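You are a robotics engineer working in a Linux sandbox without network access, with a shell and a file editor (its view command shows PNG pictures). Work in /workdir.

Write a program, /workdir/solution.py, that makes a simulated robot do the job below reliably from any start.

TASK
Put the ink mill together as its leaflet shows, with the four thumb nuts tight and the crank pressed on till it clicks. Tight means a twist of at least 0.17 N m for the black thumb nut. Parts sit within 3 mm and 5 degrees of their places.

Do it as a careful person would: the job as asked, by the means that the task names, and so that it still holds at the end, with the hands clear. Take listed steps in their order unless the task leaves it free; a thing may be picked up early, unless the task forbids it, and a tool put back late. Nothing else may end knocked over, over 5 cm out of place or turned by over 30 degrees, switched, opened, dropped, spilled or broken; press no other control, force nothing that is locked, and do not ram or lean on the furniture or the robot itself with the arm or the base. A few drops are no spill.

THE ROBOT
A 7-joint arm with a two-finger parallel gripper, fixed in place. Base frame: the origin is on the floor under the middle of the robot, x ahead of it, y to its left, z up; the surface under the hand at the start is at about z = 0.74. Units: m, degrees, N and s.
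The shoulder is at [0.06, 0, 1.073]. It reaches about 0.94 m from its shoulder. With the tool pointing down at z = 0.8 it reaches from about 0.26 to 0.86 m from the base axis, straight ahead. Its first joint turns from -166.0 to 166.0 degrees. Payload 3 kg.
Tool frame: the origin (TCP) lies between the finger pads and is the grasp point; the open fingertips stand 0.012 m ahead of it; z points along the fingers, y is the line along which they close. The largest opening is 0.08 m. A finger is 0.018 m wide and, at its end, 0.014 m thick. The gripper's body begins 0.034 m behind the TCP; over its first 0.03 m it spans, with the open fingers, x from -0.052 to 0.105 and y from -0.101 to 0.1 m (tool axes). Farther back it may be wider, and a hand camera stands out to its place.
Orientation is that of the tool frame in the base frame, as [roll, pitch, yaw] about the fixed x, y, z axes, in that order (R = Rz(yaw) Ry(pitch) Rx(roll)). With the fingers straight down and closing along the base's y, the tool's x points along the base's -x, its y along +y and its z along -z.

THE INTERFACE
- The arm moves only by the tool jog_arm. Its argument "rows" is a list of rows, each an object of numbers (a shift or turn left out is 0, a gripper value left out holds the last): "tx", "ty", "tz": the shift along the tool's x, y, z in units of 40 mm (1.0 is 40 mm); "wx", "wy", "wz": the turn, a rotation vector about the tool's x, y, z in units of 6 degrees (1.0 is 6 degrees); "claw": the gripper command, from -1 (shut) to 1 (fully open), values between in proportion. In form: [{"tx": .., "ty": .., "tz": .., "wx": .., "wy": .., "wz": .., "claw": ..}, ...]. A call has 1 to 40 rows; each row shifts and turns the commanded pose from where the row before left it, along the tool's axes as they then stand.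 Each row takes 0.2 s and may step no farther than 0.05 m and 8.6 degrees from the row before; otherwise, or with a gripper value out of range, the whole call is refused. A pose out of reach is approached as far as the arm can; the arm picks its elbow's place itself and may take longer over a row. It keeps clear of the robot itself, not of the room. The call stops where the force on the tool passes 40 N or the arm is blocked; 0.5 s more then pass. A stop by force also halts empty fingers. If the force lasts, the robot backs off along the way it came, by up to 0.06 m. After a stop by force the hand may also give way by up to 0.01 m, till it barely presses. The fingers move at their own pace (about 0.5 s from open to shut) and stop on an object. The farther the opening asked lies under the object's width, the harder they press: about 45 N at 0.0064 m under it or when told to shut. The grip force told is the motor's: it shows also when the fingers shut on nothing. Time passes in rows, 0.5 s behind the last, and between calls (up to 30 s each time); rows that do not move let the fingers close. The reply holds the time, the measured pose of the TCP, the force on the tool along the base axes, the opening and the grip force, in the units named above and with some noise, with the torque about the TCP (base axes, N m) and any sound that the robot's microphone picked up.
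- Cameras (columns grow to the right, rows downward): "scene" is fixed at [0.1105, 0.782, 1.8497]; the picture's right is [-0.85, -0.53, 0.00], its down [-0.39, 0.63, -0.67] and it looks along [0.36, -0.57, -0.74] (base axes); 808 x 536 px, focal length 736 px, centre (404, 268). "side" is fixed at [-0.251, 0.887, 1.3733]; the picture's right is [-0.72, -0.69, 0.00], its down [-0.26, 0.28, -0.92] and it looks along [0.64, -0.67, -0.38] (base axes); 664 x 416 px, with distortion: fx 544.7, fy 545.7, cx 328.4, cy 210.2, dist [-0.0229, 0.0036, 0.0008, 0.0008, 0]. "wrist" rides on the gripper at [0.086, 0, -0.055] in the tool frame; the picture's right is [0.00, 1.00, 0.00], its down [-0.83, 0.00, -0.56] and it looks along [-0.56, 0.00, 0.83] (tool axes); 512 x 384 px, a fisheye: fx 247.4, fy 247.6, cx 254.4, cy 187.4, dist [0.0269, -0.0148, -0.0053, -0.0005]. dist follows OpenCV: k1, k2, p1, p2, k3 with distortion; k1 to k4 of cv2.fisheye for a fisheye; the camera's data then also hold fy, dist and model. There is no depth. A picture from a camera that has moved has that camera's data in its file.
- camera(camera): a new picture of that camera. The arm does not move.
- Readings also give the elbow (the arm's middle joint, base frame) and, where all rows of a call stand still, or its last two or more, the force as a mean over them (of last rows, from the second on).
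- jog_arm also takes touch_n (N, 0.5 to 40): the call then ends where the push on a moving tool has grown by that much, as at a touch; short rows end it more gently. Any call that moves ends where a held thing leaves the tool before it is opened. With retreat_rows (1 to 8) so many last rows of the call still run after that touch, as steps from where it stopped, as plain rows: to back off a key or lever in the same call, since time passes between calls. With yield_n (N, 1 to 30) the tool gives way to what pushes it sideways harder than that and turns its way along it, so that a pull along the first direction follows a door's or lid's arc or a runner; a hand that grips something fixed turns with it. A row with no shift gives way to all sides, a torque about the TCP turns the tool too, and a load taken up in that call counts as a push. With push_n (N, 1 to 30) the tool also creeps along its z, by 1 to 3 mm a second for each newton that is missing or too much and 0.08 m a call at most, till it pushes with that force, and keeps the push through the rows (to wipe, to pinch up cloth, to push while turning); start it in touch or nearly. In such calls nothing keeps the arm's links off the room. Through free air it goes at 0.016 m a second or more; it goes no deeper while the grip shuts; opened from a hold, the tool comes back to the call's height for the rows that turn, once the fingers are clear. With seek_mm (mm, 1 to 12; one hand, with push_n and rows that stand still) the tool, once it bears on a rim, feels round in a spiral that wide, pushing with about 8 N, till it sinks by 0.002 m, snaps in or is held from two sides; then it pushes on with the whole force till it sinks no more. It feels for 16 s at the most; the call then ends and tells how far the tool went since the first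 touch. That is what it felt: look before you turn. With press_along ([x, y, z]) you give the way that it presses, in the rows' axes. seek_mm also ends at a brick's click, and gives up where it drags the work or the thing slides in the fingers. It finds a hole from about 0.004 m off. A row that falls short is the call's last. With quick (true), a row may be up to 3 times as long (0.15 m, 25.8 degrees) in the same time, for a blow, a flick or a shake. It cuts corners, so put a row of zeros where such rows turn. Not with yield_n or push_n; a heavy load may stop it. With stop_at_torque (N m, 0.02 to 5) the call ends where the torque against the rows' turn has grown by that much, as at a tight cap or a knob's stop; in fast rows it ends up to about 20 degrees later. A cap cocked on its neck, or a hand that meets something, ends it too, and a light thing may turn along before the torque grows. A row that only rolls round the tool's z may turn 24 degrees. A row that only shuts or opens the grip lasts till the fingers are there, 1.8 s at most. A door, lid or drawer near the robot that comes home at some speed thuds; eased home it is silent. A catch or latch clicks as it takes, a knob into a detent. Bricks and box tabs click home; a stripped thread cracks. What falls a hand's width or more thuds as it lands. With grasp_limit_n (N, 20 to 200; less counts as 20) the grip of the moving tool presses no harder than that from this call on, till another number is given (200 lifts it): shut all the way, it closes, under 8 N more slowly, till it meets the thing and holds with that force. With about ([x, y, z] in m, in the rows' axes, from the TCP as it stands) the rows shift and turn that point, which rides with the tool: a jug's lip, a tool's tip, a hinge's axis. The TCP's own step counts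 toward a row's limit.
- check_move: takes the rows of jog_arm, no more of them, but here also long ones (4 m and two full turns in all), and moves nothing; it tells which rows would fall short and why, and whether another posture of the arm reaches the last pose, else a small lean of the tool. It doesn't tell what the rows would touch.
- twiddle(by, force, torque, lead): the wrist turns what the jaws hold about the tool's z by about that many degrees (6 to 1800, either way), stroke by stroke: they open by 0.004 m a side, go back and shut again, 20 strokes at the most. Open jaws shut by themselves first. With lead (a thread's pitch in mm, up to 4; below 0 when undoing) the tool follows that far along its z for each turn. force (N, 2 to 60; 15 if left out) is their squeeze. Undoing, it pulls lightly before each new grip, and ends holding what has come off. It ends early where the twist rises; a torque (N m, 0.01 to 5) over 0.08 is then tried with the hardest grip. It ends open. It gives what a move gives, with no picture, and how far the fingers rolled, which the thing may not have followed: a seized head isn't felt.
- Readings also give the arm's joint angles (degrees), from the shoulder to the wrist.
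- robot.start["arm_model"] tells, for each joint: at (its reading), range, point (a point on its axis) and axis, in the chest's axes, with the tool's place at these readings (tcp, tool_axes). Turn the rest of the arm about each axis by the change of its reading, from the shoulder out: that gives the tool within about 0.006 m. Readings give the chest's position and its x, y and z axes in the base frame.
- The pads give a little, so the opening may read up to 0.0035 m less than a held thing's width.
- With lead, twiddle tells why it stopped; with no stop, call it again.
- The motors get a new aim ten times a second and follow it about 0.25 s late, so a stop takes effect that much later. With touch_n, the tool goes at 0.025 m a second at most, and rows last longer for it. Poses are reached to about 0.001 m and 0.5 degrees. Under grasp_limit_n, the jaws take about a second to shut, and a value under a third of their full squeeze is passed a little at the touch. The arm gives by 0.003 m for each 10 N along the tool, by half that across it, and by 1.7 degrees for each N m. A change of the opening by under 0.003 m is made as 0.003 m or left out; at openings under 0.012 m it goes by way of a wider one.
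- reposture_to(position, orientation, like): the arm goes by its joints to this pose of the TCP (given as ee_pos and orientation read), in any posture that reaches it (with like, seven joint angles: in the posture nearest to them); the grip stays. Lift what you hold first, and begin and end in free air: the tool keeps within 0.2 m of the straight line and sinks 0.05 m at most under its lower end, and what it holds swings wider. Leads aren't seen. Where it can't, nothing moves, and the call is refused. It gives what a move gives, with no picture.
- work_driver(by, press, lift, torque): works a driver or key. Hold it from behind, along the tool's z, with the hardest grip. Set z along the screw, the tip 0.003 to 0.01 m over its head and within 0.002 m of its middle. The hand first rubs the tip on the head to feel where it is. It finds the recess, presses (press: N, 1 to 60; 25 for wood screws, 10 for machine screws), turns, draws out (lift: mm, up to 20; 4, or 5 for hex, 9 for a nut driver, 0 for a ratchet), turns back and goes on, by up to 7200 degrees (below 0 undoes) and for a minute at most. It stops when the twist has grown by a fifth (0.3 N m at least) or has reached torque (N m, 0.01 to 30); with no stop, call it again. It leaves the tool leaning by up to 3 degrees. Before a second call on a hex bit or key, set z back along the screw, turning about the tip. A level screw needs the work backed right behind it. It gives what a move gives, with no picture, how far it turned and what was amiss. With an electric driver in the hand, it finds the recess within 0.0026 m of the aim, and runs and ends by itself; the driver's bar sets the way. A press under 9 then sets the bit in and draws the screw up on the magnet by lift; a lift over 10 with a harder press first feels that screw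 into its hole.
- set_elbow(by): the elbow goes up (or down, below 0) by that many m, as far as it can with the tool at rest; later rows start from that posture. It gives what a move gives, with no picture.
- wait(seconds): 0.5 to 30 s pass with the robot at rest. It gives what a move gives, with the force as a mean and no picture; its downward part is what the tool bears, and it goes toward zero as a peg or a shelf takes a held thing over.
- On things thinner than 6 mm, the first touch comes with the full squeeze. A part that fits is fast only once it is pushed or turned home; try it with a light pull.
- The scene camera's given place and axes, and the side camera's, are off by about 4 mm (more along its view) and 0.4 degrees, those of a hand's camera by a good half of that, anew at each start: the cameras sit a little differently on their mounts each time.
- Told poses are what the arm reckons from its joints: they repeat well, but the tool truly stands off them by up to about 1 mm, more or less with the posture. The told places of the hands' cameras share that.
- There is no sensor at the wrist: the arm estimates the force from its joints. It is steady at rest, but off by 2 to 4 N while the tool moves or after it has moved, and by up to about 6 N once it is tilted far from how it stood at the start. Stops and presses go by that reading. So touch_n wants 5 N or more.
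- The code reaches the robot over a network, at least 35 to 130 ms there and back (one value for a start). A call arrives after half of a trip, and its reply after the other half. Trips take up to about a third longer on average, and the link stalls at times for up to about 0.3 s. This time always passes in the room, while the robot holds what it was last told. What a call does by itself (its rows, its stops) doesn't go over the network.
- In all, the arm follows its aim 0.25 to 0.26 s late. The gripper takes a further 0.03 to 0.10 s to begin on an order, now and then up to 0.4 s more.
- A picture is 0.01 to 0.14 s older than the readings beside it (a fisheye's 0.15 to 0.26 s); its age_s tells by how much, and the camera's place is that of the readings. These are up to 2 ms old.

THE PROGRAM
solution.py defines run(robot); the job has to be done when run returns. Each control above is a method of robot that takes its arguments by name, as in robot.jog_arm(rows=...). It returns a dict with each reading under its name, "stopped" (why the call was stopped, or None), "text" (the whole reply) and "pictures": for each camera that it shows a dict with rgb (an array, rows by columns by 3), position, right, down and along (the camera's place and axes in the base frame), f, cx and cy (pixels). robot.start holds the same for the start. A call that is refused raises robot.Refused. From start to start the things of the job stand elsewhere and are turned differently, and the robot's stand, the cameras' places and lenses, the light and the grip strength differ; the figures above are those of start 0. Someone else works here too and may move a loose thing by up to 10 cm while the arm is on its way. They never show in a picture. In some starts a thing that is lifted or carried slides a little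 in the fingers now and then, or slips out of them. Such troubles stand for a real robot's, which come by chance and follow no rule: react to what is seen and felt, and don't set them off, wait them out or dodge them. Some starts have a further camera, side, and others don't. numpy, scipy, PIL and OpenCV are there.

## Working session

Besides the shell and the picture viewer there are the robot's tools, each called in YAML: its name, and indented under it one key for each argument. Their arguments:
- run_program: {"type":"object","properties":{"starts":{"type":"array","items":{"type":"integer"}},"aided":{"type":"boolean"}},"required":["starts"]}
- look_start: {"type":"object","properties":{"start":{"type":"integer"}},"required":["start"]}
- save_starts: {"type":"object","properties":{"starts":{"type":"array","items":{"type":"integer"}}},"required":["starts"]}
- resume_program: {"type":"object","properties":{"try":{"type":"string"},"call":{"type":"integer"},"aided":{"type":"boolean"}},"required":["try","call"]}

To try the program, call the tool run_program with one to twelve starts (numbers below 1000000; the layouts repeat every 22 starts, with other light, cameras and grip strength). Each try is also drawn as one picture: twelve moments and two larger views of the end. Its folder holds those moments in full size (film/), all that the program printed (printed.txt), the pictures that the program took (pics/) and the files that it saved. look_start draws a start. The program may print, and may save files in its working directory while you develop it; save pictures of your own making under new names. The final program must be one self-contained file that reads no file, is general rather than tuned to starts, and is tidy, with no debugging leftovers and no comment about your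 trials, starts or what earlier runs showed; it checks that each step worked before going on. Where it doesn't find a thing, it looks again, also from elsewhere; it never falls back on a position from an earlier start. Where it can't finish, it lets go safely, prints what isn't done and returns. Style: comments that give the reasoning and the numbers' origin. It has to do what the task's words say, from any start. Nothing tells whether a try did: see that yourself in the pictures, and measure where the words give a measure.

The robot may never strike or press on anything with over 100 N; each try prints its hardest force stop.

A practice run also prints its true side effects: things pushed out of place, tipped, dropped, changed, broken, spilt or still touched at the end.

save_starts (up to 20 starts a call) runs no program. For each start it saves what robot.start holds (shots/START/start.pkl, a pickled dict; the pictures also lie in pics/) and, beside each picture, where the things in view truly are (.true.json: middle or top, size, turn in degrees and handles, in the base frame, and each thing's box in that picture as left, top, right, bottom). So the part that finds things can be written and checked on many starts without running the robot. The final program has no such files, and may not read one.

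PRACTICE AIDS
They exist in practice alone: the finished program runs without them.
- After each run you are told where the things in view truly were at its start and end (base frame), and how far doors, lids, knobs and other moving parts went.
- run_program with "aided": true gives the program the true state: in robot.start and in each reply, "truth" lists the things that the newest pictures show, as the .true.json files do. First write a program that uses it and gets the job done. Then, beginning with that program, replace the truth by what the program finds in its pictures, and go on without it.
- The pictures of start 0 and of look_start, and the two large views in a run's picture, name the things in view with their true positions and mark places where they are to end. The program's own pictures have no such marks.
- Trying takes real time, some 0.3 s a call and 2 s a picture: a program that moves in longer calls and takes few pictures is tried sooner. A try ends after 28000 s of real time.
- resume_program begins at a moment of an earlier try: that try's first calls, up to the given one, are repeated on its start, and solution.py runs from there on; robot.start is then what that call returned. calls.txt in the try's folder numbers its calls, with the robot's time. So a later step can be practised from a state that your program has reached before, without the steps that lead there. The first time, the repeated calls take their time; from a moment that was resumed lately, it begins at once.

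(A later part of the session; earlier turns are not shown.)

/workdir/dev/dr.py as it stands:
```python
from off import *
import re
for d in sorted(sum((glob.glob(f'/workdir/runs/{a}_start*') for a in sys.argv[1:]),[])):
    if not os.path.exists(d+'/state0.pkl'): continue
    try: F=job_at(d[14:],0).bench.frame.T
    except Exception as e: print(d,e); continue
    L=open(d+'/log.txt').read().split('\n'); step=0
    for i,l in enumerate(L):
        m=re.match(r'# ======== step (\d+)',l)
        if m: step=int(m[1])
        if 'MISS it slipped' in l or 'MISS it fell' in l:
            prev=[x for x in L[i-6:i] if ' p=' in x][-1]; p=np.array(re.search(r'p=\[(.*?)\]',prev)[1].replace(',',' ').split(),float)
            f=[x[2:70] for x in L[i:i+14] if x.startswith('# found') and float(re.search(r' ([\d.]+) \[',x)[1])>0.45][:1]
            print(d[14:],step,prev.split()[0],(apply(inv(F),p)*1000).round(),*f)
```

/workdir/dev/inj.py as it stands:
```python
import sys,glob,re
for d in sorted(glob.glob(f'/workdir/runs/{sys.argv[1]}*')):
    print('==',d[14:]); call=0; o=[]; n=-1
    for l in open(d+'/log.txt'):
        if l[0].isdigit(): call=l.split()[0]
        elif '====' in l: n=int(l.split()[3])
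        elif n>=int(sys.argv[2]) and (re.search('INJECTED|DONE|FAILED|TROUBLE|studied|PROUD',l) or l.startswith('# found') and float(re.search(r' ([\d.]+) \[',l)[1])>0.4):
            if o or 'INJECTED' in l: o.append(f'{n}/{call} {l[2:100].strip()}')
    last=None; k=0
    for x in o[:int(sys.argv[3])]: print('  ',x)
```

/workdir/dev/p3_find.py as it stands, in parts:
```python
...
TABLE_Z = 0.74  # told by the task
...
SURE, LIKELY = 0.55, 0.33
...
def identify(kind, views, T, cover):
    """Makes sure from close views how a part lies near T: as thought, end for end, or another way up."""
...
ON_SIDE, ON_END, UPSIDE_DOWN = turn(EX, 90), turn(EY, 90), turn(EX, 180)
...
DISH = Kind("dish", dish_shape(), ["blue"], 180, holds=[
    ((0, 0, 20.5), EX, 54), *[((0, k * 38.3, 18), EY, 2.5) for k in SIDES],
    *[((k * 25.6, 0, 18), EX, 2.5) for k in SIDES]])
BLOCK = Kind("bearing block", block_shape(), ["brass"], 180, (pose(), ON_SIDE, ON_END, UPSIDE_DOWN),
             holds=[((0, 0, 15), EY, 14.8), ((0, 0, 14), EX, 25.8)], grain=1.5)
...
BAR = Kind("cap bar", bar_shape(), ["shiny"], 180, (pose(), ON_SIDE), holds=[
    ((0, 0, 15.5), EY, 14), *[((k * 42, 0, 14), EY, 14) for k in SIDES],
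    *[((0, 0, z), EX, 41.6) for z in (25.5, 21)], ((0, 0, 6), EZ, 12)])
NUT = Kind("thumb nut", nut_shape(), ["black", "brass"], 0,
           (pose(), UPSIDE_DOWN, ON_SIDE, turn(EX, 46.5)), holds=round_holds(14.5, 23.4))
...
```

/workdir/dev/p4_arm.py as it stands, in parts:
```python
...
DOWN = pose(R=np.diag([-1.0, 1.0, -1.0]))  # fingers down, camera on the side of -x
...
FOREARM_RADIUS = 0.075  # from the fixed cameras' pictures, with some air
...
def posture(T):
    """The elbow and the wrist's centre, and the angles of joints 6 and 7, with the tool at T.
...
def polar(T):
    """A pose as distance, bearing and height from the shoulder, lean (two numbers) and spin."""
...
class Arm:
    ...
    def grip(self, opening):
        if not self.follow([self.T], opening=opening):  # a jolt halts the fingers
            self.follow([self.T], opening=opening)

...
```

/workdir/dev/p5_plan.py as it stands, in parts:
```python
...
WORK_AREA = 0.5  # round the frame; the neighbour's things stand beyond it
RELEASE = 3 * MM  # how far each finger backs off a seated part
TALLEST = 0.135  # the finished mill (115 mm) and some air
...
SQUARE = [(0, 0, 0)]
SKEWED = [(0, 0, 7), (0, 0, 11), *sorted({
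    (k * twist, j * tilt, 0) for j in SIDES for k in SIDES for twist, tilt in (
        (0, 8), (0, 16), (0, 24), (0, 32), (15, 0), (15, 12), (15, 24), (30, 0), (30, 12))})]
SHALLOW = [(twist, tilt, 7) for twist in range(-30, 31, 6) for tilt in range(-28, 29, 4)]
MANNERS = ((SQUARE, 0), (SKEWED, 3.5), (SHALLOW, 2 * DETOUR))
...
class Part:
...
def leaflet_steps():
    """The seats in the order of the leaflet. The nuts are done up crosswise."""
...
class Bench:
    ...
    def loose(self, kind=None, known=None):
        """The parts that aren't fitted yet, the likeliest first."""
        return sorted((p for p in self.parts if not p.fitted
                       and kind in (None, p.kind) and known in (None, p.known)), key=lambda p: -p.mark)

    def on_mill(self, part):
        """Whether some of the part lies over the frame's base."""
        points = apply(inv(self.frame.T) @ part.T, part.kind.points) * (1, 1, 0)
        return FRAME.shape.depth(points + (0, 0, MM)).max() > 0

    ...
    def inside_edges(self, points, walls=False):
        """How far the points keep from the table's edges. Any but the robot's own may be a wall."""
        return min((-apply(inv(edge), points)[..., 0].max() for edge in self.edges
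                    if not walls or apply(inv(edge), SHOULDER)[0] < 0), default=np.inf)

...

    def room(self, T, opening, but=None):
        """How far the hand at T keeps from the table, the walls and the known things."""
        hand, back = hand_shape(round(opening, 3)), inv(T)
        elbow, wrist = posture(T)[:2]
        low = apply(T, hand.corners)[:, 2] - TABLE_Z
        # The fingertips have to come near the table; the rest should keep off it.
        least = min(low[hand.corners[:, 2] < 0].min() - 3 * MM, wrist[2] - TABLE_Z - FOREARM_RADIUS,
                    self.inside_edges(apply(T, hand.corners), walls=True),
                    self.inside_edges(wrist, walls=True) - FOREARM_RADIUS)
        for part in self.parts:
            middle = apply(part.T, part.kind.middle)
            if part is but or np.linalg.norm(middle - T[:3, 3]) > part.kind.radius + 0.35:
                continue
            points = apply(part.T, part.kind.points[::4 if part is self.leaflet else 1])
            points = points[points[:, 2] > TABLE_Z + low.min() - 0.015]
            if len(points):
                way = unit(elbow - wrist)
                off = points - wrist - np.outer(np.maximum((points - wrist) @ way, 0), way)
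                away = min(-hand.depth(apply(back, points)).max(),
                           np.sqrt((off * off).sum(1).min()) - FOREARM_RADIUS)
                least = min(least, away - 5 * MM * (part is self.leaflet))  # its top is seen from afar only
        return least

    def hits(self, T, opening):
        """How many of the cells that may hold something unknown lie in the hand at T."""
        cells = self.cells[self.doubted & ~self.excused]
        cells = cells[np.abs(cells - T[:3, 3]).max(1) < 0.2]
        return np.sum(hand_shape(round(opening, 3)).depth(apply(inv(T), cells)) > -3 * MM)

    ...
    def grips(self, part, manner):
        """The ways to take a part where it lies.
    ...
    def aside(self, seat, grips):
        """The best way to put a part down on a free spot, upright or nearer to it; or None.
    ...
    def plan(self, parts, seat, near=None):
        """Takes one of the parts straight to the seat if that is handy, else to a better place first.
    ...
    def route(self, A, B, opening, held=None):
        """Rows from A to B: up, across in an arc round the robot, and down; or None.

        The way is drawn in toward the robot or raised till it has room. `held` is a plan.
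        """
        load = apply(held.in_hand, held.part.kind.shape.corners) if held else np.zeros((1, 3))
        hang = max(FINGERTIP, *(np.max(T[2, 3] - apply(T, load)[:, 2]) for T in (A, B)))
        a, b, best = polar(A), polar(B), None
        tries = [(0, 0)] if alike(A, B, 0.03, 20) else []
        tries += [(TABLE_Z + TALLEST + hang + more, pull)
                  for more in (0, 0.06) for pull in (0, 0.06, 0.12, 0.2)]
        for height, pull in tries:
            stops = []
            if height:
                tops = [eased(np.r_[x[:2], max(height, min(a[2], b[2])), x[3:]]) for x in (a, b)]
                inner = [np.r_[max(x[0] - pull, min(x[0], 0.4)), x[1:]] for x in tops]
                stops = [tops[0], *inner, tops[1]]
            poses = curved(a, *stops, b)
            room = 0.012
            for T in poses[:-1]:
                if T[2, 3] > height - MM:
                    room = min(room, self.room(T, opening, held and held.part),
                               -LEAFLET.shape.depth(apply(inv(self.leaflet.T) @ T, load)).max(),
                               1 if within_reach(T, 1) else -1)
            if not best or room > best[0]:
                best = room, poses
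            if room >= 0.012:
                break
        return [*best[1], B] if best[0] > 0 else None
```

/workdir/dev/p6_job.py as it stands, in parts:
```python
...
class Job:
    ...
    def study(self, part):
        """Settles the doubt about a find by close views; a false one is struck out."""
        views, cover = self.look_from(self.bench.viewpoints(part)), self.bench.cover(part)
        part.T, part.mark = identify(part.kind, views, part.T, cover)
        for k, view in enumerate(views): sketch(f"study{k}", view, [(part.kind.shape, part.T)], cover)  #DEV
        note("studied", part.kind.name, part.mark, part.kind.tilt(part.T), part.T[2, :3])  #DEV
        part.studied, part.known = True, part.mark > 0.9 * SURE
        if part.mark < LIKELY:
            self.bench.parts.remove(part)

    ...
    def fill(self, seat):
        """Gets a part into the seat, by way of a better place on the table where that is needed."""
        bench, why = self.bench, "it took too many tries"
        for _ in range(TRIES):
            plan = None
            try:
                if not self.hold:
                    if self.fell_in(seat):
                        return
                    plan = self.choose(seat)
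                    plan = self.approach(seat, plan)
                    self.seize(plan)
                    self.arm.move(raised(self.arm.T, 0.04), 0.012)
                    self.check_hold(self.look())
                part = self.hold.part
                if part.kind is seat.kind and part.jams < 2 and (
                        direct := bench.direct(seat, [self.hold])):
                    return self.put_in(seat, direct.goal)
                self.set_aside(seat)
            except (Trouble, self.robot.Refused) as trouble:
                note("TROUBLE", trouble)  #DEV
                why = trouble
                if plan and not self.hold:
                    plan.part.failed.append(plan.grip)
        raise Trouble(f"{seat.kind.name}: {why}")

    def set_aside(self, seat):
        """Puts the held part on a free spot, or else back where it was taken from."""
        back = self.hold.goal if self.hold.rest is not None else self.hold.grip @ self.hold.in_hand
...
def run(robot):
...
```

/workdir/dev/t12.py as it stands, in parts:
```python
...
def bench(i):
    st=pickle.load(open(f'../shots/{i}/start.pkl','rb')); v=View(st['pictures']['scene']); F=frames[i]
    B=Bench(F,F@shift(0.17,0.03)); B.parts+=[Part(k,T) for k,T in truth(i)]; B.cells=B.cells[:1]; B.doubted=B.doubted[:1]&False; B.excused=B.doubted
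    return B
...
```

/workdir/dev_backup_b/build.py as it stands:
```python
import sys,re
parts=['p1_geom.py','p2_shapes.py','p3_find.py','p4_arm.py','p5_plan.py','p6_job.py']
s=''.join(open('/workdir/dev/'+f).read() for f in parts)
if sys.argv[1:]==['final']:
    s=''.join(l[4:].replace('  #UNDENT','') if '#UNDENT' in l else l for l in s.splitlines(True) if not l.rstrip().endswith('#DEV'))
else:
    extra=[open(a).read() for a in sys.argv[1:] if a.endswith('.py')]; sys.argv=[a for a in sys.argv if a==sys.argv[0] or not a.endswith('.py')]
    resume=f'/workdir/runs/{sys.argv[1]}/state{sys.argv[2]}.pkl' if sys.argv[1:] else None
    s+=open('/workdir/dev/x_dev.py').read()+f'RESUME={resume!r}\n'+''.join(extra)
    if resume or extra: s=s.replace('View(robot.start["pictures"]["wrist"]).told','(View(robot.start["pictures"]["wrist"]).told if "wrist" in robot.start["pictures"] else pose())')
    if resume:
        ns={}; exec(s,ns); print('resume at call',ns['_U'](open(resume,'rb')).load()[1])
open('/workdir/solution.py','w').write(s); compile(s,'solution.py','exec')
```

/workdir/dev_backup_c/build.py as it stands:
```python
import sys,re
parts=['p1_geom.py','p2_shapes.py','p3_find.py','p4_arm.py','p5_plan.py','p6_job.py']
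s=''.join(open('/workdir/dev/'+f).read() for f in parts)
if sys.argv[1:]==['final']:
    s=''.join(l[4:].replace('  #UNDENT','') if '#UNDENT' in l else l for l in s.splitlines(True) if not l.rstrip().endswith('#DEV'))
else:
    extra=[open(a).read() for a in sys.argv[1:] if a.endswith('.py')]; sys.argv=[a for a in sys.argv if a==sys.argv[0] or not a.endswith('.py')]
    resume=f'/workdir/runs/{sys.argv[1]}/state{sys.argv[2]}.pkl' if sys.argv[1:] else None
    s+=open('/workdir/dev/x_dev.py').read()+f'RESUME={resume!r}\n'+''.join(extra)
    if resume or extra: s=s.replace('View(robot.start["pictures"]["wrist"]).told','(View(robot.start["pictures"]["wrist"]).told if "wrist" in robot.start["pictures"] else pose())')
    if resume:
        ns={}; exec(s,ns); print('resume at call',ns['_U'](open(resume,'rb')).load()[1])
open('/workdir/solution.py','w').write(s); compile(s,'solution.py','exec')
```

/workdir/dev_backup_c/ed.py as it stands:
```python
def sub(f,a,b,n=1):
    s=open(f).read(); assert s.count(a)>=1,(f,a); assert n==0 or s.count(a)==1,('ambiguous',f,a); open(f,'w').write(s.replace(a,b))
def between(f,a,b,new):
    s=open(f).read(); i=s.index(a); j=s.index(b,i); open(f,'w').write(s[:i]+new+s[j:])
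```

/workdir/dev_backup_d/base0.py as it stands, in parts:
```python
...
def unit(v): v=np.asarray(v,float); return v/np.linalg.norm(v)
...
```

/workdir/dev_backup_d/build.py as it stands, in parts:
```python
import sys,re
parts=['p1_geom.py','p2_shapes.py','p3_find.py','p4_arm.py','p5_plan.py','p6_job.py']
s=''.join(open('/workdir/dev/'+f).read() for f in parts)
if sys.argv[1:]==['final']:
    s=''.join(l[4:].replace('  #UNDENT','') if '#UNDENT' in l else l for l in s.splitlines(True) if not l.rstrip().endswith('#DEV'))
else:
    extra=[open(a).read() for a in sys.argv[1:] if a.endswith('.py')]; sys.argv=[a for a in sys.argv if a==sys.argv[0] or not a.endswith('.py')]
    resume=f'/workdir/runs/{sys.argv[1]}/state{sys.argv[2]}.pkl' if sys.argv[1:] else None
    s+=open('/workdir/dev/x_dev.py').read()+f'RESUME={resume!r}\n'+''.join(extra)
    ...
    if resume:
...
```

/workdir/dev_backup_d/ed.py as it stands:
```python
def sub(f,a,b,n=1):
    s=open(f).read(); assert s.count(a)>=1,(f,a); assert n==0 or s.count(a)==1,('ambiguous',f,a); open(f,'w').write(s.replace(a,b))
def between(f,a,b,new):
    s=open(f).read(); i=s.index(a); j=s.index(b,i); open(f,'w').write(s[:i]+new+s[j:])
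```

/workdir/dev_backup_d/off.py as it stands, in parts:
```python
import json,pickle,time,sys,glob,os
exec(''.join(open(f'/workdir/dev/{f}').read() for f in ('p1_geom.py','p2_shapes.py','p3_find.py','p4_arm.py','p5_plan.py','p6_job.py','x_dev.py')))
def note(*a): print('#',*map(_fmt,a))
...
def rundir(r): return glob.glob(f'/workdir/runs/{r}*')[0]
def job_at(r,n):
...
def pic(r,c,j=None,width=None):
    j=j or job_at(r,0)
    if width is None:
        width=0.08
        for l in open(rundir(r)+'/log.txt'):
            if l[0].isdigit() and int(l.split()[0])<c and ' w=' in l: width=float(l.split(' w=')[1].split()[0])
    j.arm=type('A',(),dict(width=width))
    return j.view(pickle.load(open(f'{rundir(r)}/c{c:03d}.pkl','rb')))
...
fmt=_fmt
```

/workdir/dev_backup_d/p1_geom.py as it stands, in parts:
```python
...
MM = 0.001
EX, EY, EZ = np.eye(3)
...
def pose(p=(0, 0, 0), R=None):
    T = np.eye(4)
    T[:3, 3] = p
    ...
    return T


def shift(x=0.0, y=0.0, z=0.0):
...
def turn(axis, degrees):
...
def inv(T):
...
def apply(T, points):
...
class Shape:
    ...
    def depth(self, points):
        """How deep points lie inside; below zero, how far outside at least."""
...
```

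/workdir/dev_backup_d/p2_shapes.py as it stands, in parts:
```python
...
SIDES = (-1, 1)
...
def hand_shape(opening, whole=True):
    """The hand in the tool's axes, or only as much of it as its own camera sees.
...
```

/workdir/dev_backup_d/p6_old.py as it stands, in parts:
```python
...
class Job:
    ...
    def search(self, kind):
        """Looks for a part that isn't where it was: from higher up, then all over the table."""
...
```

View /workdir/pics/a.png

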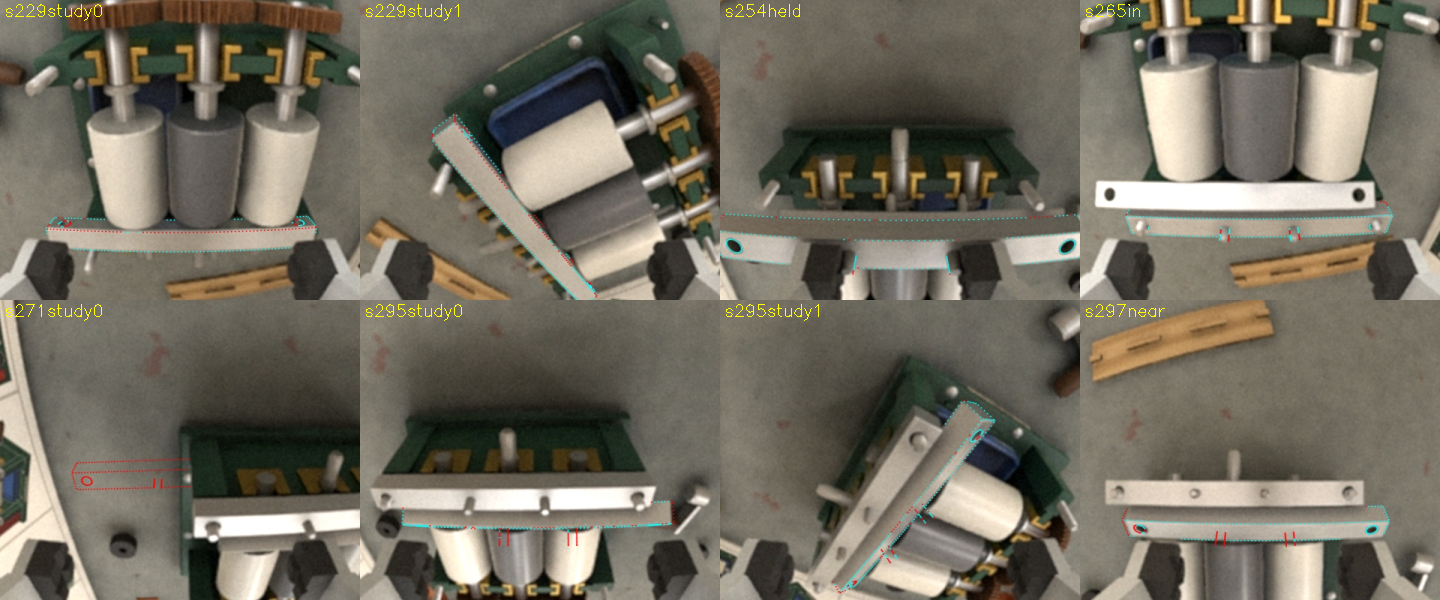

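```bash
cd /workdir/dev && python inj.py 028_start56 0 30 | grep -v "slipped"; python inj.py 028_start65 0 32 | grep -v "slipped"; python inj.py 028_start60 0 60 | grep -v "slipped"
```

```text
== 028_start56
   1/96 INJECTED drop bearing block [15.6 6.88 150]
   1/102 studied bearing block 0.0433 91.2 [-0.975 0.22 -0.0214]
   1/122 found bearing block 0.603 [0.0138 0.00705 0.0348] 179
   1/126 studied bearing block 0.38 179 [0.0139 0.0179 -1]
   1/165 DONE 1
   2/176 INJECTED drop bearing block [-19.3 -18.8 150]
   2/182 studied bearing block 0.211 90 [2.09e-13 1 4.75e-12]
   2/186 studied bearing block 0.763 90 [3.29e-11 1 -5.66e-11]
   2/203 DONE 2
   3/214 INJECTED drop bearing block [-22.8 -58.9 211]
   3/216 found bearing block 0.872 [-0.0919 -0.157 0.00735] 90
   3/220 studied bearing block 0.727 90 [9.67e-11 1 -4.2e-11]
   3/247 studied bearing block 0.816 0 [1.76e-11 6.45e-11 1]
   3/266 DONE 3
   4/293 studied bearing block 0.866 0 [-5.67e-11 -6.55e-11 1]
   4/304 INJECTED drop bearing block [-63.8 -14.2 151]
   4/306 found bearing block 0.914 [-0.108 -0.0175 0.0128] 90
   4/310 studied bearing block 0.805 90 [-1 -1.23e-10 2.12e-11]
   4/335 studied bearing block 0.804 0 [1.28e-11 2.51e-11 1]
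   4/349 DONE 4
   5/374 studied bearing block 0.841 0 [-1.6e-11 8.02e-12 1]
   5/386 INJECTED drop bearing block [-0.507 53.6 102]
   5/481 TROUBLE the hand can't get at it
   5/501 found bearing block 0.588 [0.0151 0.00702 0.0354] 165
   5/505 studied bearing block 0.232 165 [-0.257 0.0245 -0.966]
== 028_start65
   1/51 INJECTED drop bearing block [-26.4 75.8 150]
   1/53 found bearing block 0.439 [0.0676 -0.189 0.0128] 94.3
   1/57 studied bearing block 0.351 90 [1.86e-11 1 3.86e-13]
   1/77 found bearing block 0.68 [-0.0259 0.0768 0.034] 179
   1/81 studied bearing block 0.486 179 [0.0162 0.00231 -1]
   1/98 studied bearing block 0.163 90 [-1 7.31e-12 1.78e-12]
   1/136 studied bearing block 0.887 90 [-1 5.02e-11 -1.89e-11]
   1/146 found bearing block 0.864 [0.198 0.22 0.000187] 0
   1/150 studied bearing block 0.889 0 [1.09e-11 -2.8e-11 1]
   1/164 DONE 1
   2/175 INJECTED drop bearing block [0.465 -53.7 101]
   2/193 studied bearing block 0.148 90 [-3.77e-11 1 2.96e-11]
   2/201 found bearing block 0.81 [9.8e-05 -0.054 0.0456] 0.808
   2/206 studied bearing block 0.692 0.808 [-0.00955 0.0104 1]
   2/207 DONE 2
   3/211 found bearing block 0.94 [0.0934 0.374 0.000322] 0
   3/215 studied bearing block 0.787 0 [-1.25e-11 -5.84e-11 1]
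   3/215 TROUBLE it isn't where it was
   3/226 INJECTED drop bearing block [-18.4 -28.9 149]
   3/232 studied bearing block 0.277 90 [-1 9.91e-11 3.8e-12]
   3/248 studied bearing block 0.21 82.6 [-0.987 -0.0912 0.129]
   3/274 studied bearing block 0 90 [-1 -8.6e-12 3.73e-12]
   3/308 DONE 3
   4/326 studied bearing block 0.887 0.283 [0.00341 -0.00356 1]
   4/337 INJECTED drop bearing block [-18.5 21.1 149]
   4/339 found bearing block 0.854 [-0.364 -0.0204 0.0221] 180
   4/343 studied bearing block 0.731 180 [-7.03e-12 -4.4e-11 -1]
== 028_start60
   7/173 INJECTED drop white roller [36.7 3.35 98.1]
   7/196 found white roller 0.94 [0.0375 -0.0011 0.0603] 14.2
   7/200 studied white roller 0.927 14.2 [0.245 -0.00365 0.97]
   7/201 DONE 7
   8/212 INJECTED drop white roller [-0.193 -50.7 176]
   8/234 found white roller 0.553 [-0.0262 -0.0178 0.0638] 26.5
   8/238 studied white roller 0.408 26.5 [-0.0535 0.443 0.895]
   8/278 studied white roller 0.406 26.5 [-0.0535 0.443 0.895]
   8/288 TROUBLE it has slid in the fingers
   8/290 TROUBLE it has slid in the fingers
   8/299 studied white roller 0.888 0 [-1.25e-15 7.58e-11 1]
   8/313 DONE 8
   9/324 INJECTED drop drive roller [0.149 0.513 115]
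   9/338 found drive roller 0.404 [0.0131 0.0106 0.0298] 9.32
   9/342 studied drive roller 0.187 9.32 [-0.00312 0.162 0.987]
   9/350 found drive roller 1.03 [-0.000465 0.000653 0.0611] 17.5
   9/354 studied drive roller 0.855 17.5 [-0.3 -0.0096 0.954]
   9/355 DONE 9
   10/366 INJECTED drop cap bar [-0.478 -53.3 132]
   10/389 found cap bar 0.925 [-0.00051 -0.0539 0.0685] 2.14
   10/393 studied cap bar 0.893 2.14 [-0.000712 0.0374 0.999]
   10/394 DONE 10
   11/405 INJECTED drop cap bar [-0.275 52.5 161]
   11/427 found cap bar 0.879 [0.000778 0.0541 0.0688] 0.573
   11/431 studied cap bar 0.919 0.573 [-0.00898 0.00442 1]
   11/432 DONE 11
   12/443 INJECTED drop thumb nut [-69.1 -16.4 149]
   12/445 found thumb nut 0.952 [-0.138 -0.0166 2.09e-05] 0
   12/449 studied thumb nut 0.934 0 [-8.12e-11 -1.57e-10 1]
   12/603 DONE 12
   13/614 INJECTED drop thumb nut [-50.4 5.69 149]
   13/616 found thumb nut 0.979 [-0.118 0.00863 -4.26e-06] 0
   13/620 studied thumb nut 0.874 0 [5.3e-11 -1.25e-10 1]
   13/727 DONE 13
   14/738 INJECTED drop thumb nut [58.2 -13.4 149]
   14/740 found thumb nut 0.667 [0.134 -0.00574 0.0159] 180
   14/744 studied thumb nut 0.788 180 [1.87e-11 -3.56e-11 -1]
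   14/850 DONE 14
   15/852 found thumb nut 0.734 [0.134 -0.00529 0.0159] 180
   15/856 studied thumb nut 0.716 180 [8.92e-12 -1.37e-11 -1]
   15/856 TROUBLE the hand can't get at it
   15/858 found thumb nut 0.569 [0.134 -0.00573 0.0159] 180
   15/862 studied thumb nut 0.778 180 [7.93e-12 -8.82e-12 -1]
   15/862 TROUBLE the hand can't get at it
   15/864 found thumb nut 0.665 [0.133 -0.00462 0.0159] 180
   15/868 studied thumb nut 0.724 180 [4.06e-11 2.73e-11 -1]
   15/868 TROUBLE the hand can't get at it
   15/870 found thumb nut 0.584 [0.134 -0.0058 0.0159] 180
   15/874 studied thumb nut 0.662 180 [2.53e-12 -2.65e-11 -1]
   15/874 TROUBLE the hand can't get at it
   15/876 found thumb nut 0.545 [0.134 -0.00522 0.0159] 180
   15/880 studied thumb nut 0.733 180 [-1.82e-11 -3.68e-11 -1]
```

```bash
cd /workdir/dev && cat > t.py <<'E'
from off import *
S=leaflet_steps()
j=job_at('028_start62',0); b=j.bench; F=b.frame.T
p=b.loose(DISH)[0]; old=p.T.copy(); p.T=shift(0.667,-0.726,TABLE_Z)@turn(EZ,-43+90)
print(fmt(apply(inv(F),p.T[:3,3])),polar(p.T@DOWN)[:2],fmt(old[:3,0]),fmt(p.T[:3,0]))
E=b.edges
for d in (0,0.015,1):
    b.edges=[e@shift(d) for e in E]
    for m,_ in MANNERS:
        t=time.time(); g=sorted(b.grips(p,m),key=lambda g:g.cost); print(d,len(m),len(g),fmt(time.time()-t),[fmt((x.cost,x.width,polar(x.grip),apply(inv(F)@x.grip,hand_shape(x.opening).corners)[:,1].min())) for x in g[:2]])
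j=job_at('027_start60',0); F=j.bench.frame.T
import re
for l in open(rundir('027_start60')+'/log.txt'):
    if 'passed its limit' in l and ' q=' in l: print(l[:60], fmt(apply(inv(F),np.array(re.search(r'p=\[(.*?)\]',l)[1].replace(',',' ').split(),float))),l.split('passed its limit')[1][:160].strip())
E
time python t.py 2>&1 | cut -c1-300 | head -16
```

```text
[1.16e-05 -0.506 0.000398] [  0.95 -50.1 ] [0.718 0.696 -4.92e-11] [0.682 0.731 0]
0 1 0 0.0202 []
0 26 0 0.549 []
0 165 0 3.26 []
0.015 1 0 0.0199 []
0.015 26 0 0.51 []
0.015 165 0 3.23 []
1 1 0 0.0199 []
1 26 0 0.555 []
1 165 0 3.18 []
334 jog_arm ((rows 24)) t=742.7 p=[-0.0629, -0.7734, 0.8879] [-0.165 -0.471 0.148] at 40 N (the readings are from after the stop); the commanded pose is now the measured one
338 jog_arm ((rows 23)) t=753.5 p=[-0.0689, -0.7784, 0.8897] [-0.166 -0.479 0.15] at 101 N (the readings are from after the stop); the commanded pose is now the measured one
424 jog_arm ((rows 15)) t=904.2 p=[-0.062, -0.7908, 0.8823]  [-0.152 -0.483 0.143] at 48 N (the readings are from after the stop); the commanded pose is now the measured one
428 jog_arm ((rows 18)) t=913.6 p=[-0.0622, -0.7838, 0.8868] [-0.157 -0.478 0.147] at 40 N (the readings are from after the stop); the commanded pose is now the measured one
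471 jog_arm ((rows 24)) t=989.8 p=[-0.0614, -0.7733, 0.8872] [-0.164 -0.47 0.148] at 40 N (the readings are from after the stop); the commanded pose is now the measured one
475 jog_arm ((rows 23)) t=1000.6 p=[-0.0737, -0.7692, 0.888] [-0.176 -0.476 0.149] at 50 N (the readings are from after the stop); the commanded pose is now the measured one
real	0m11.957s
user	0m11.925s
sys	0m0.053s
```

```bash
cd /workdir/dev && python dr.py 018 019 020 021 022 026 2>&1 | cut -c1-150
```

```text
020_start28 14 506 [-145.  173.  150.] found thumb nut 0.911 [-0.165 0.185 -0.000218] 0
020_start31 1 47 [-105.  199.  150.] found bearing block 0.812 [-0.0994 0.183 -0.000128] 0
022_start45 10 197 [ -0. -53. 134.] found cap bar 0.596 [0.00229 -0.0656 0.0694] 47.6
022_start49 1 49 [-45. 323. 150.] found bearing block 0.843 [0.0141 0.315 0.00715] 90
022_start49 17 800 [  45. -324.  210.] found guard 0.982 [0.0528 -0.362 0.00806] 90
022_start49 17 867 [-152.  -99.  169.] found guard 0.966 [-0.206 -0.157 0.00787] 90
022_start50 10 261 [-111.   76.  161.] found cap bar 0.961 [-0.154 0.103 -0.000122] 0
022_start50 11 287 [-27. 258.  66.] found cap bar 0.7 [-0.0272 0.258 -4.06e-05] 0
022_start51 1 107 [-55. 389. 151.] found bearing block 0.917 [-0.0432 0.346 -0.00025] 0
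022_start51 1 281 [-183.  276.   54.] found bearing block 0.864 [-0.185 0.278 -0.00015] 0
026_start55 11 237 [-107.  234.  162.] found cap bar 0.928 [-0.134 0.262 -7.7e-05] 0
026_start59 2 65 [-38. 184.  55.] found bearing block 0.892 [-0.0444 0.178 -0.00023] 0
026_start59 17 753 [-156. -343.  100.] found guard 0.939 [-0.122 -0.341 0.00818] 90
026_start59 17 830 [-225. -282.  161.] found guard 0.988 [-0.112 -0.249 0.00809] 90
026_start63 5 121 [-139.  -99.  150.] found bearing block 0.778 [-0.175 -0.0806 0.0219] 180
```

```bash
cd /workdir/dev && python - <<'E'
from ed import *
between('p5_plan.py','SKEWED = [','SHALLOW = ','''SKEWED = [(0, 0, 7), (0, 0, 11), (0, 0, 19), *sorted({
    (k * twist, j * tilt, back) for j in SIDES for k in SIDES for twist, tilt, back in (
        (0, 8, 0), (0, 16, 0), (0, 24, 0), (0, 32, 0), (15, 0, 0), (15, 12, 0), (15, 24, 0),
        (30, 0, 0), (30, 12, 0), (15, 0, 17), (30, 0, 17))})]
''')
sub('p6_job.py','''        part.T, part.mark = identify(part.kind, views, part.T, cover)
''','''        before = part.mark
        part.T, part.mark = identify(part.kind, views, part.T, cover)
''')
sub('p6_job.py','''part.studied, part.known = True, part.mark > 0.9 * SURE''','''part.studied, part.known = True, part.mark > 0.9 * SURE or before > SURE''')
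sub('p6_job.py','''        bench, why = self.bench, "it took too many tries"
''','''        bench, why, idle = self.bench, "it took too many tries", 0
''')
sub('p6_job.py','''                    plan.part.failed.append(plan.grip)
''','''                    plan.part.failed.append(plan.grip)
                idle += not (plan or self.hold)  # there wasn't even a plan to try
                if idle > 3:
                    break
''')
E
cat > t.py <<'E'
from off import *
S=leaflet_steps()
for r,n,kind,at,R in (('028_start56',5,BLOCK,(0.014,0.007,0.034),UPSIDE_DOWN),('028_start65',5,BLOCK,(-0.026,0.0768,0.034),UPSIDE_DOWN),('028_start60',15,NUT,(0.134,-0.005,0.016),UPSIDE_DOWN),('028_start54',11,BAR,(-0.003,0.134,0.00685),ON_SIDE)):
    j=job_at(r,n); b=j.bench; F=b.frame.T
    b.parts=[p for p in b.parts if p.fitted or not (p.kind is kind)]
    out=[]
    for yaw in ((0,30,60,90,120,150) if kind is BLOCK else (0,)):
        p=Part(kind,F@pose(at)@turn(EZ,yaw)@R); b.parts.append(p); t=time.time()
        pl=b.plan([p],S[n]); out.append(pl and fmt((pl.cost,polar(pl.grip)[3:],time.time()-t))); b.parts.remove(p)
    print(r,out)
E
time python t.py 2>&1 | cut -c1-400
```

```text
Still running in the background as job /tmp/bash_jobs.1000/078cb13cec72 (pid 11664).
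```

```bash
kill -- -$(cat /tmp/bash_jobs.1000/078cb13cec72/pid); cd /workdir/dev && cat > t.py <<'E'
from off import *
import cProfile,pstats
S=leaflet_steps()
r,n,kind,at,R=('028_start56',5,BLOCK,(0.014,0.007,0.034),UPSIDE_DOWN)
j=job_at(r,n); b=j.bench; F=b.frame.T
b.parts=[p for p in b.parts if p.fitted or not (p.kind is kind)]
print(len(b.cells),(b.doubted&~b.excused).sum(),len(b.parts))
p=Part(kind,F@pose(at)@turn(EZ,60)@R); b.parts.append(p)
for m,_ in MANNERS[:2]:
    t=time.time(); g=b.grips(p,m); print(len(m),len(g),time.time()-t,flush=True)
    t=time.time(); a=b.aside(S[n],g); print('aside',a and a.cost,time.time()-t,flush=True)
cProfile.run('b.grips(p,SKEWED[:8])','/tmp/prof'); pstats.Stats('/tmp/prof').sort_stats('cumtime').print_stats(12)
E
timeout 300 python t.py 2>&1 | cut -c1-150
```

```text
38178 20300 19
1 0 0.6754820346832275
aside None 4.76837158203125e-06
31 0 17.264917612075806
aside None 5.9604644775390625e-06
Sat Dec 26 12:26:07 2026    /tmp/prof

         1485592 function calls in 4.726 seconds

   Ordered by: cumulative time
   List reduced from 65 to 12 due to restriction <12>

   ncalls  tottime  percall  cumtime  percall filename:lineno(function)
        1    0.000    0.000    4.726    4.726 {built-in method builtins.exec}
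        1    0.000    0.000    4.725    4.725 <string>:1(<module>)
        1    0.007    0.007    4.725    4.725 <string>:1498(grips)
      416    0.039    0.000    4.679    0.011 <string>:1459(grip)
      843    0.003    0.000    4.358    0.005 <string>:1448(cost)
      828    0.722    0.001    4.296    0.005 <string>:1419(room)
    16575    1.596    0.000    2.317    0.000 <string>:176(depth)
   263797    0.953    0.000    0.953    0.000 {method 'reduce' of 'numpy.ufunc' objects}
   169226    0.064    0.000    0.587    0.000 {method 'max' of 'numpy.ndarray' objects}
    62445    0.506    0.000    0.517    0.000 <string>:55(apply)
    41489    0.018    0.000    0.338    0.000 {method 'sum' of 'numpy.ndarray' objects}
```

```bash
cd /workdir/dev && cp p5_plan.py /tmp/p5_before.py && python - <<'E'
from ed import *
between('p5_plan.py','    def room(self','    def hits(','''    def room(self, T, opening, but=None):
        """How far hand and forearm keep from the table, the walls and the known things, up to AMPLE."""
        hand, back = hand_shape(round(opening, 3)), inv(T)
        corners, (elbow, wrist) = apply(T, hand.corners), posture(T)[:2]
        way = unit(elbow - wrist)

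        def away(points):
            off = points - wrist - np.outer(np.maximum((points - wrist) @ way, 0), way)
            return np.minimum(-hand.depth(apply(back, points)), np.linalg.norm(off, axis=1) - FOREARM_RADIUS)

        # The fingertips have to come near the table; the rest should keep off it.
        least = min(AMPLE, corners[hand.corners[:, 2] < 0, 2].min() - TABLE_Z - 3 * MM,
                    self.inside_edges(corners, walls=True),
                    min(wrist[2] - TABLE_Z, self.inside_edges(wrist, walls=True)) - FOREARM_RADIUS)
        parts = [part for part in self.parts if part is not but]
        for part, far in zip(parts, away(np.array([apply(p.T, p.kind.middle) for p in parts]))):
            margin = 5 * MM * (part is self.leaflet)  # its top is seen from afar only
            if least > max(far - part.kind.radius - margin, 0):
                points = apply(part.T, part.kind.points[::4 if part is self.leaflet else 1])
                points = points[points[:, 2] > corners[:, 2].min() - AMPLE]
                least = min(least, away(points).min(initial=1) - margin)
        return least

''')
sub('p5_plan.py','RELEASE = 3 * MM','''AMPLE = 12 * MM  # room for the hand that covers the errors of the arm and of the pictures
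RELEASE = 3 * MM''')
sub('p5_plan.py','room = 0.012\n','room = AMPLE\n')
sub('p5_plan.py','if room >= 0.012:','if room >= AMPLE:')
E
grep -n "room(" p*.py | grep -v p6_old; timeout 300 python t.py 2>&1 | cut -c1-150
```

```text
p5_plan.py:179:    def room(self, T, opening, but=None):
p5_plan.py:214:        if not within_reach(T) or (room := self.room(T, opening, but)) < least:
p5_plan.py:423:                    room = min(room, self.room(T, opening, held and held.part),
p6_job.py:410:            return self.bench.room(over(spin, 0), opening, nut) > 1.5 * MM
38178 20300 19
1 0 0.18946242332458496
aside None 5.0067901611328125e-06
31 0 4.490356206893921
aside None 6.198883056640625e-06
Sat Dec 26 12:26:37 2026    /tmp/prof

         453352 function calls in 1.328 seconds

   Ordered by: cumulative time
   List reduced from 68 to 12 due to restriction <12>

   ncalls  tottime  percall  cumtime  percall filename:lineno(function)
        1    0.000    0.000    1.328    1.328 {built-in method builtins.exec}
        1    0.000    0.000    1.328    1.328 <string>:1(<module>)
        1    0.007    0.007    1.328    1.328 <string>:1499(grips)
      416    0.036    0.000    1.284    0.003 <string>:1460(grip)
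      843    0.003    0.000    0.970    0.001 <string>:1449(cost)
      828    0.074    0.000    0.910    0.001 <string>:1420(room)
     1495    0.068    0.000    0.579    0.000 <string>:1426(away)
     2338    0.305    0.000    0.449    0.000 <string>:176(depth)
    46424    0.203    0.000    0.203    0.000 {method 'reduce' of 'numpy.ufunc' objects}
    31487    0.183    0.000    0.188    0.000 <string>:55(apply)
     2371    0.069    0.000    0.131    0.000 <string>:1078(posture)
    25361    0.011    0.000    0.118    0.000 {method 'max' of 'numpy.ndarray' objects}
```

```bash
cd /workdir/dev && cat > t.py <<'E'
from off import *
S=leaflet_steps()
r,n,kind,at,R=('028_start56',5,BLOCK,(0.014,0.007,0.034),UPSIDE_DOWN)
j=job_at(r,n); b=j.bench; F=b.frame.T
b.parts=[p for p in b.parts if p.fitted or not (p.kind is kind)]
print([(p.kind.name,fmt(apply(inv(F),p.T[:3,3])*1000)) for p in b.parts if b.on_mill(p)])
for yaw in (0,30,60,90):
    p=Part(kind,F@pose(at)@turn(EZ,yaw)@R); b.parts.append(p)
    g=sorted(b.grips(p,SKEWED),key=lambda g:g.cost); print(yaw,len(g),[fmt((x.cost,b.hits(x.grip,x.opening),apply(inv(F),x.grip[:3,3])[2])) for x in g[:3]])
    for z in (0.025,0.036,0.045):
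        print('   ',z,[fmt(b.room(F@shift(0.014,0.007,z)@turn(EZ,a)@DOWN,0.04,p)*1000) for a in (0,60,90,120,270)])
    b.parts.remove(p)
E
timeout 300 python t.py 2>&1 | cut -c1-350
```

```text
[('frame', '[1.11e-13 0 0]'), ('bearing block', '[-37 -54 46]'), ('bearing block', '[37 -54 46]'), ('bearing block', '[0 -54 46]'), ('dish', '[-37 0 12]'), ('bearing block', '[37 54 46]')]
0 10 ['(5.24 0 0.0391)', '(5.24 0 0.0391)', '(5.29 0 0.038)']
    0.025 ['-7', '-13.1', '-3.47e-14', '-12.3', '-5.2']
    0.036 ['-2.9', '-13.1', '-2.8', '-10.4', '-2.8']
    0.045 ['-1.77', '-8', '6.2', '-8', '6.2']
30 2 ['(6.46 0 0.036)', '(6.96 0 0.036)']
    0.025 ['-7', '-13.1', '-3.47e-14', '-12.3', '-5.2']
    0.036 ['-2.9', '-13.1', '-2.8', '-10.4', '-2.8']
    0.045 ['-1.77', '-8', '6.2', '-8', '6.2']
60 0 []
    0.025 ['-7', '-13.1', '-3.47e-14', '-12.3', '-5.2']
    0.036 ['-2.9', '-13.1', '-2.8', '-10.4', '-2.8']
    0.045 ['-1.77', '-8', '6.2', '-8', '6.2']
90 4 ['(6.11 0 0.0401)', '(6.11 0 0.0401)', '(7.04 0 0.0381)']
    0.025 ['-7', '-13.1', '-3.47e-14', '-12.3', '-5.2']
    0.036 ['-2.9', '-13.1', '-2.8', '-10.4', '-2.8']
    0.045 ['-1.77', '-8', '6.2', '-8', '6.2']
```

```bash
cd /workdir/dev && python build.py && rm -rf ../dev_backup_e && mkdir ../dev_backup_e && cp p?_*.py x_dev.py build.py ../dev_backup_e/
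```

```text
(no output)
```

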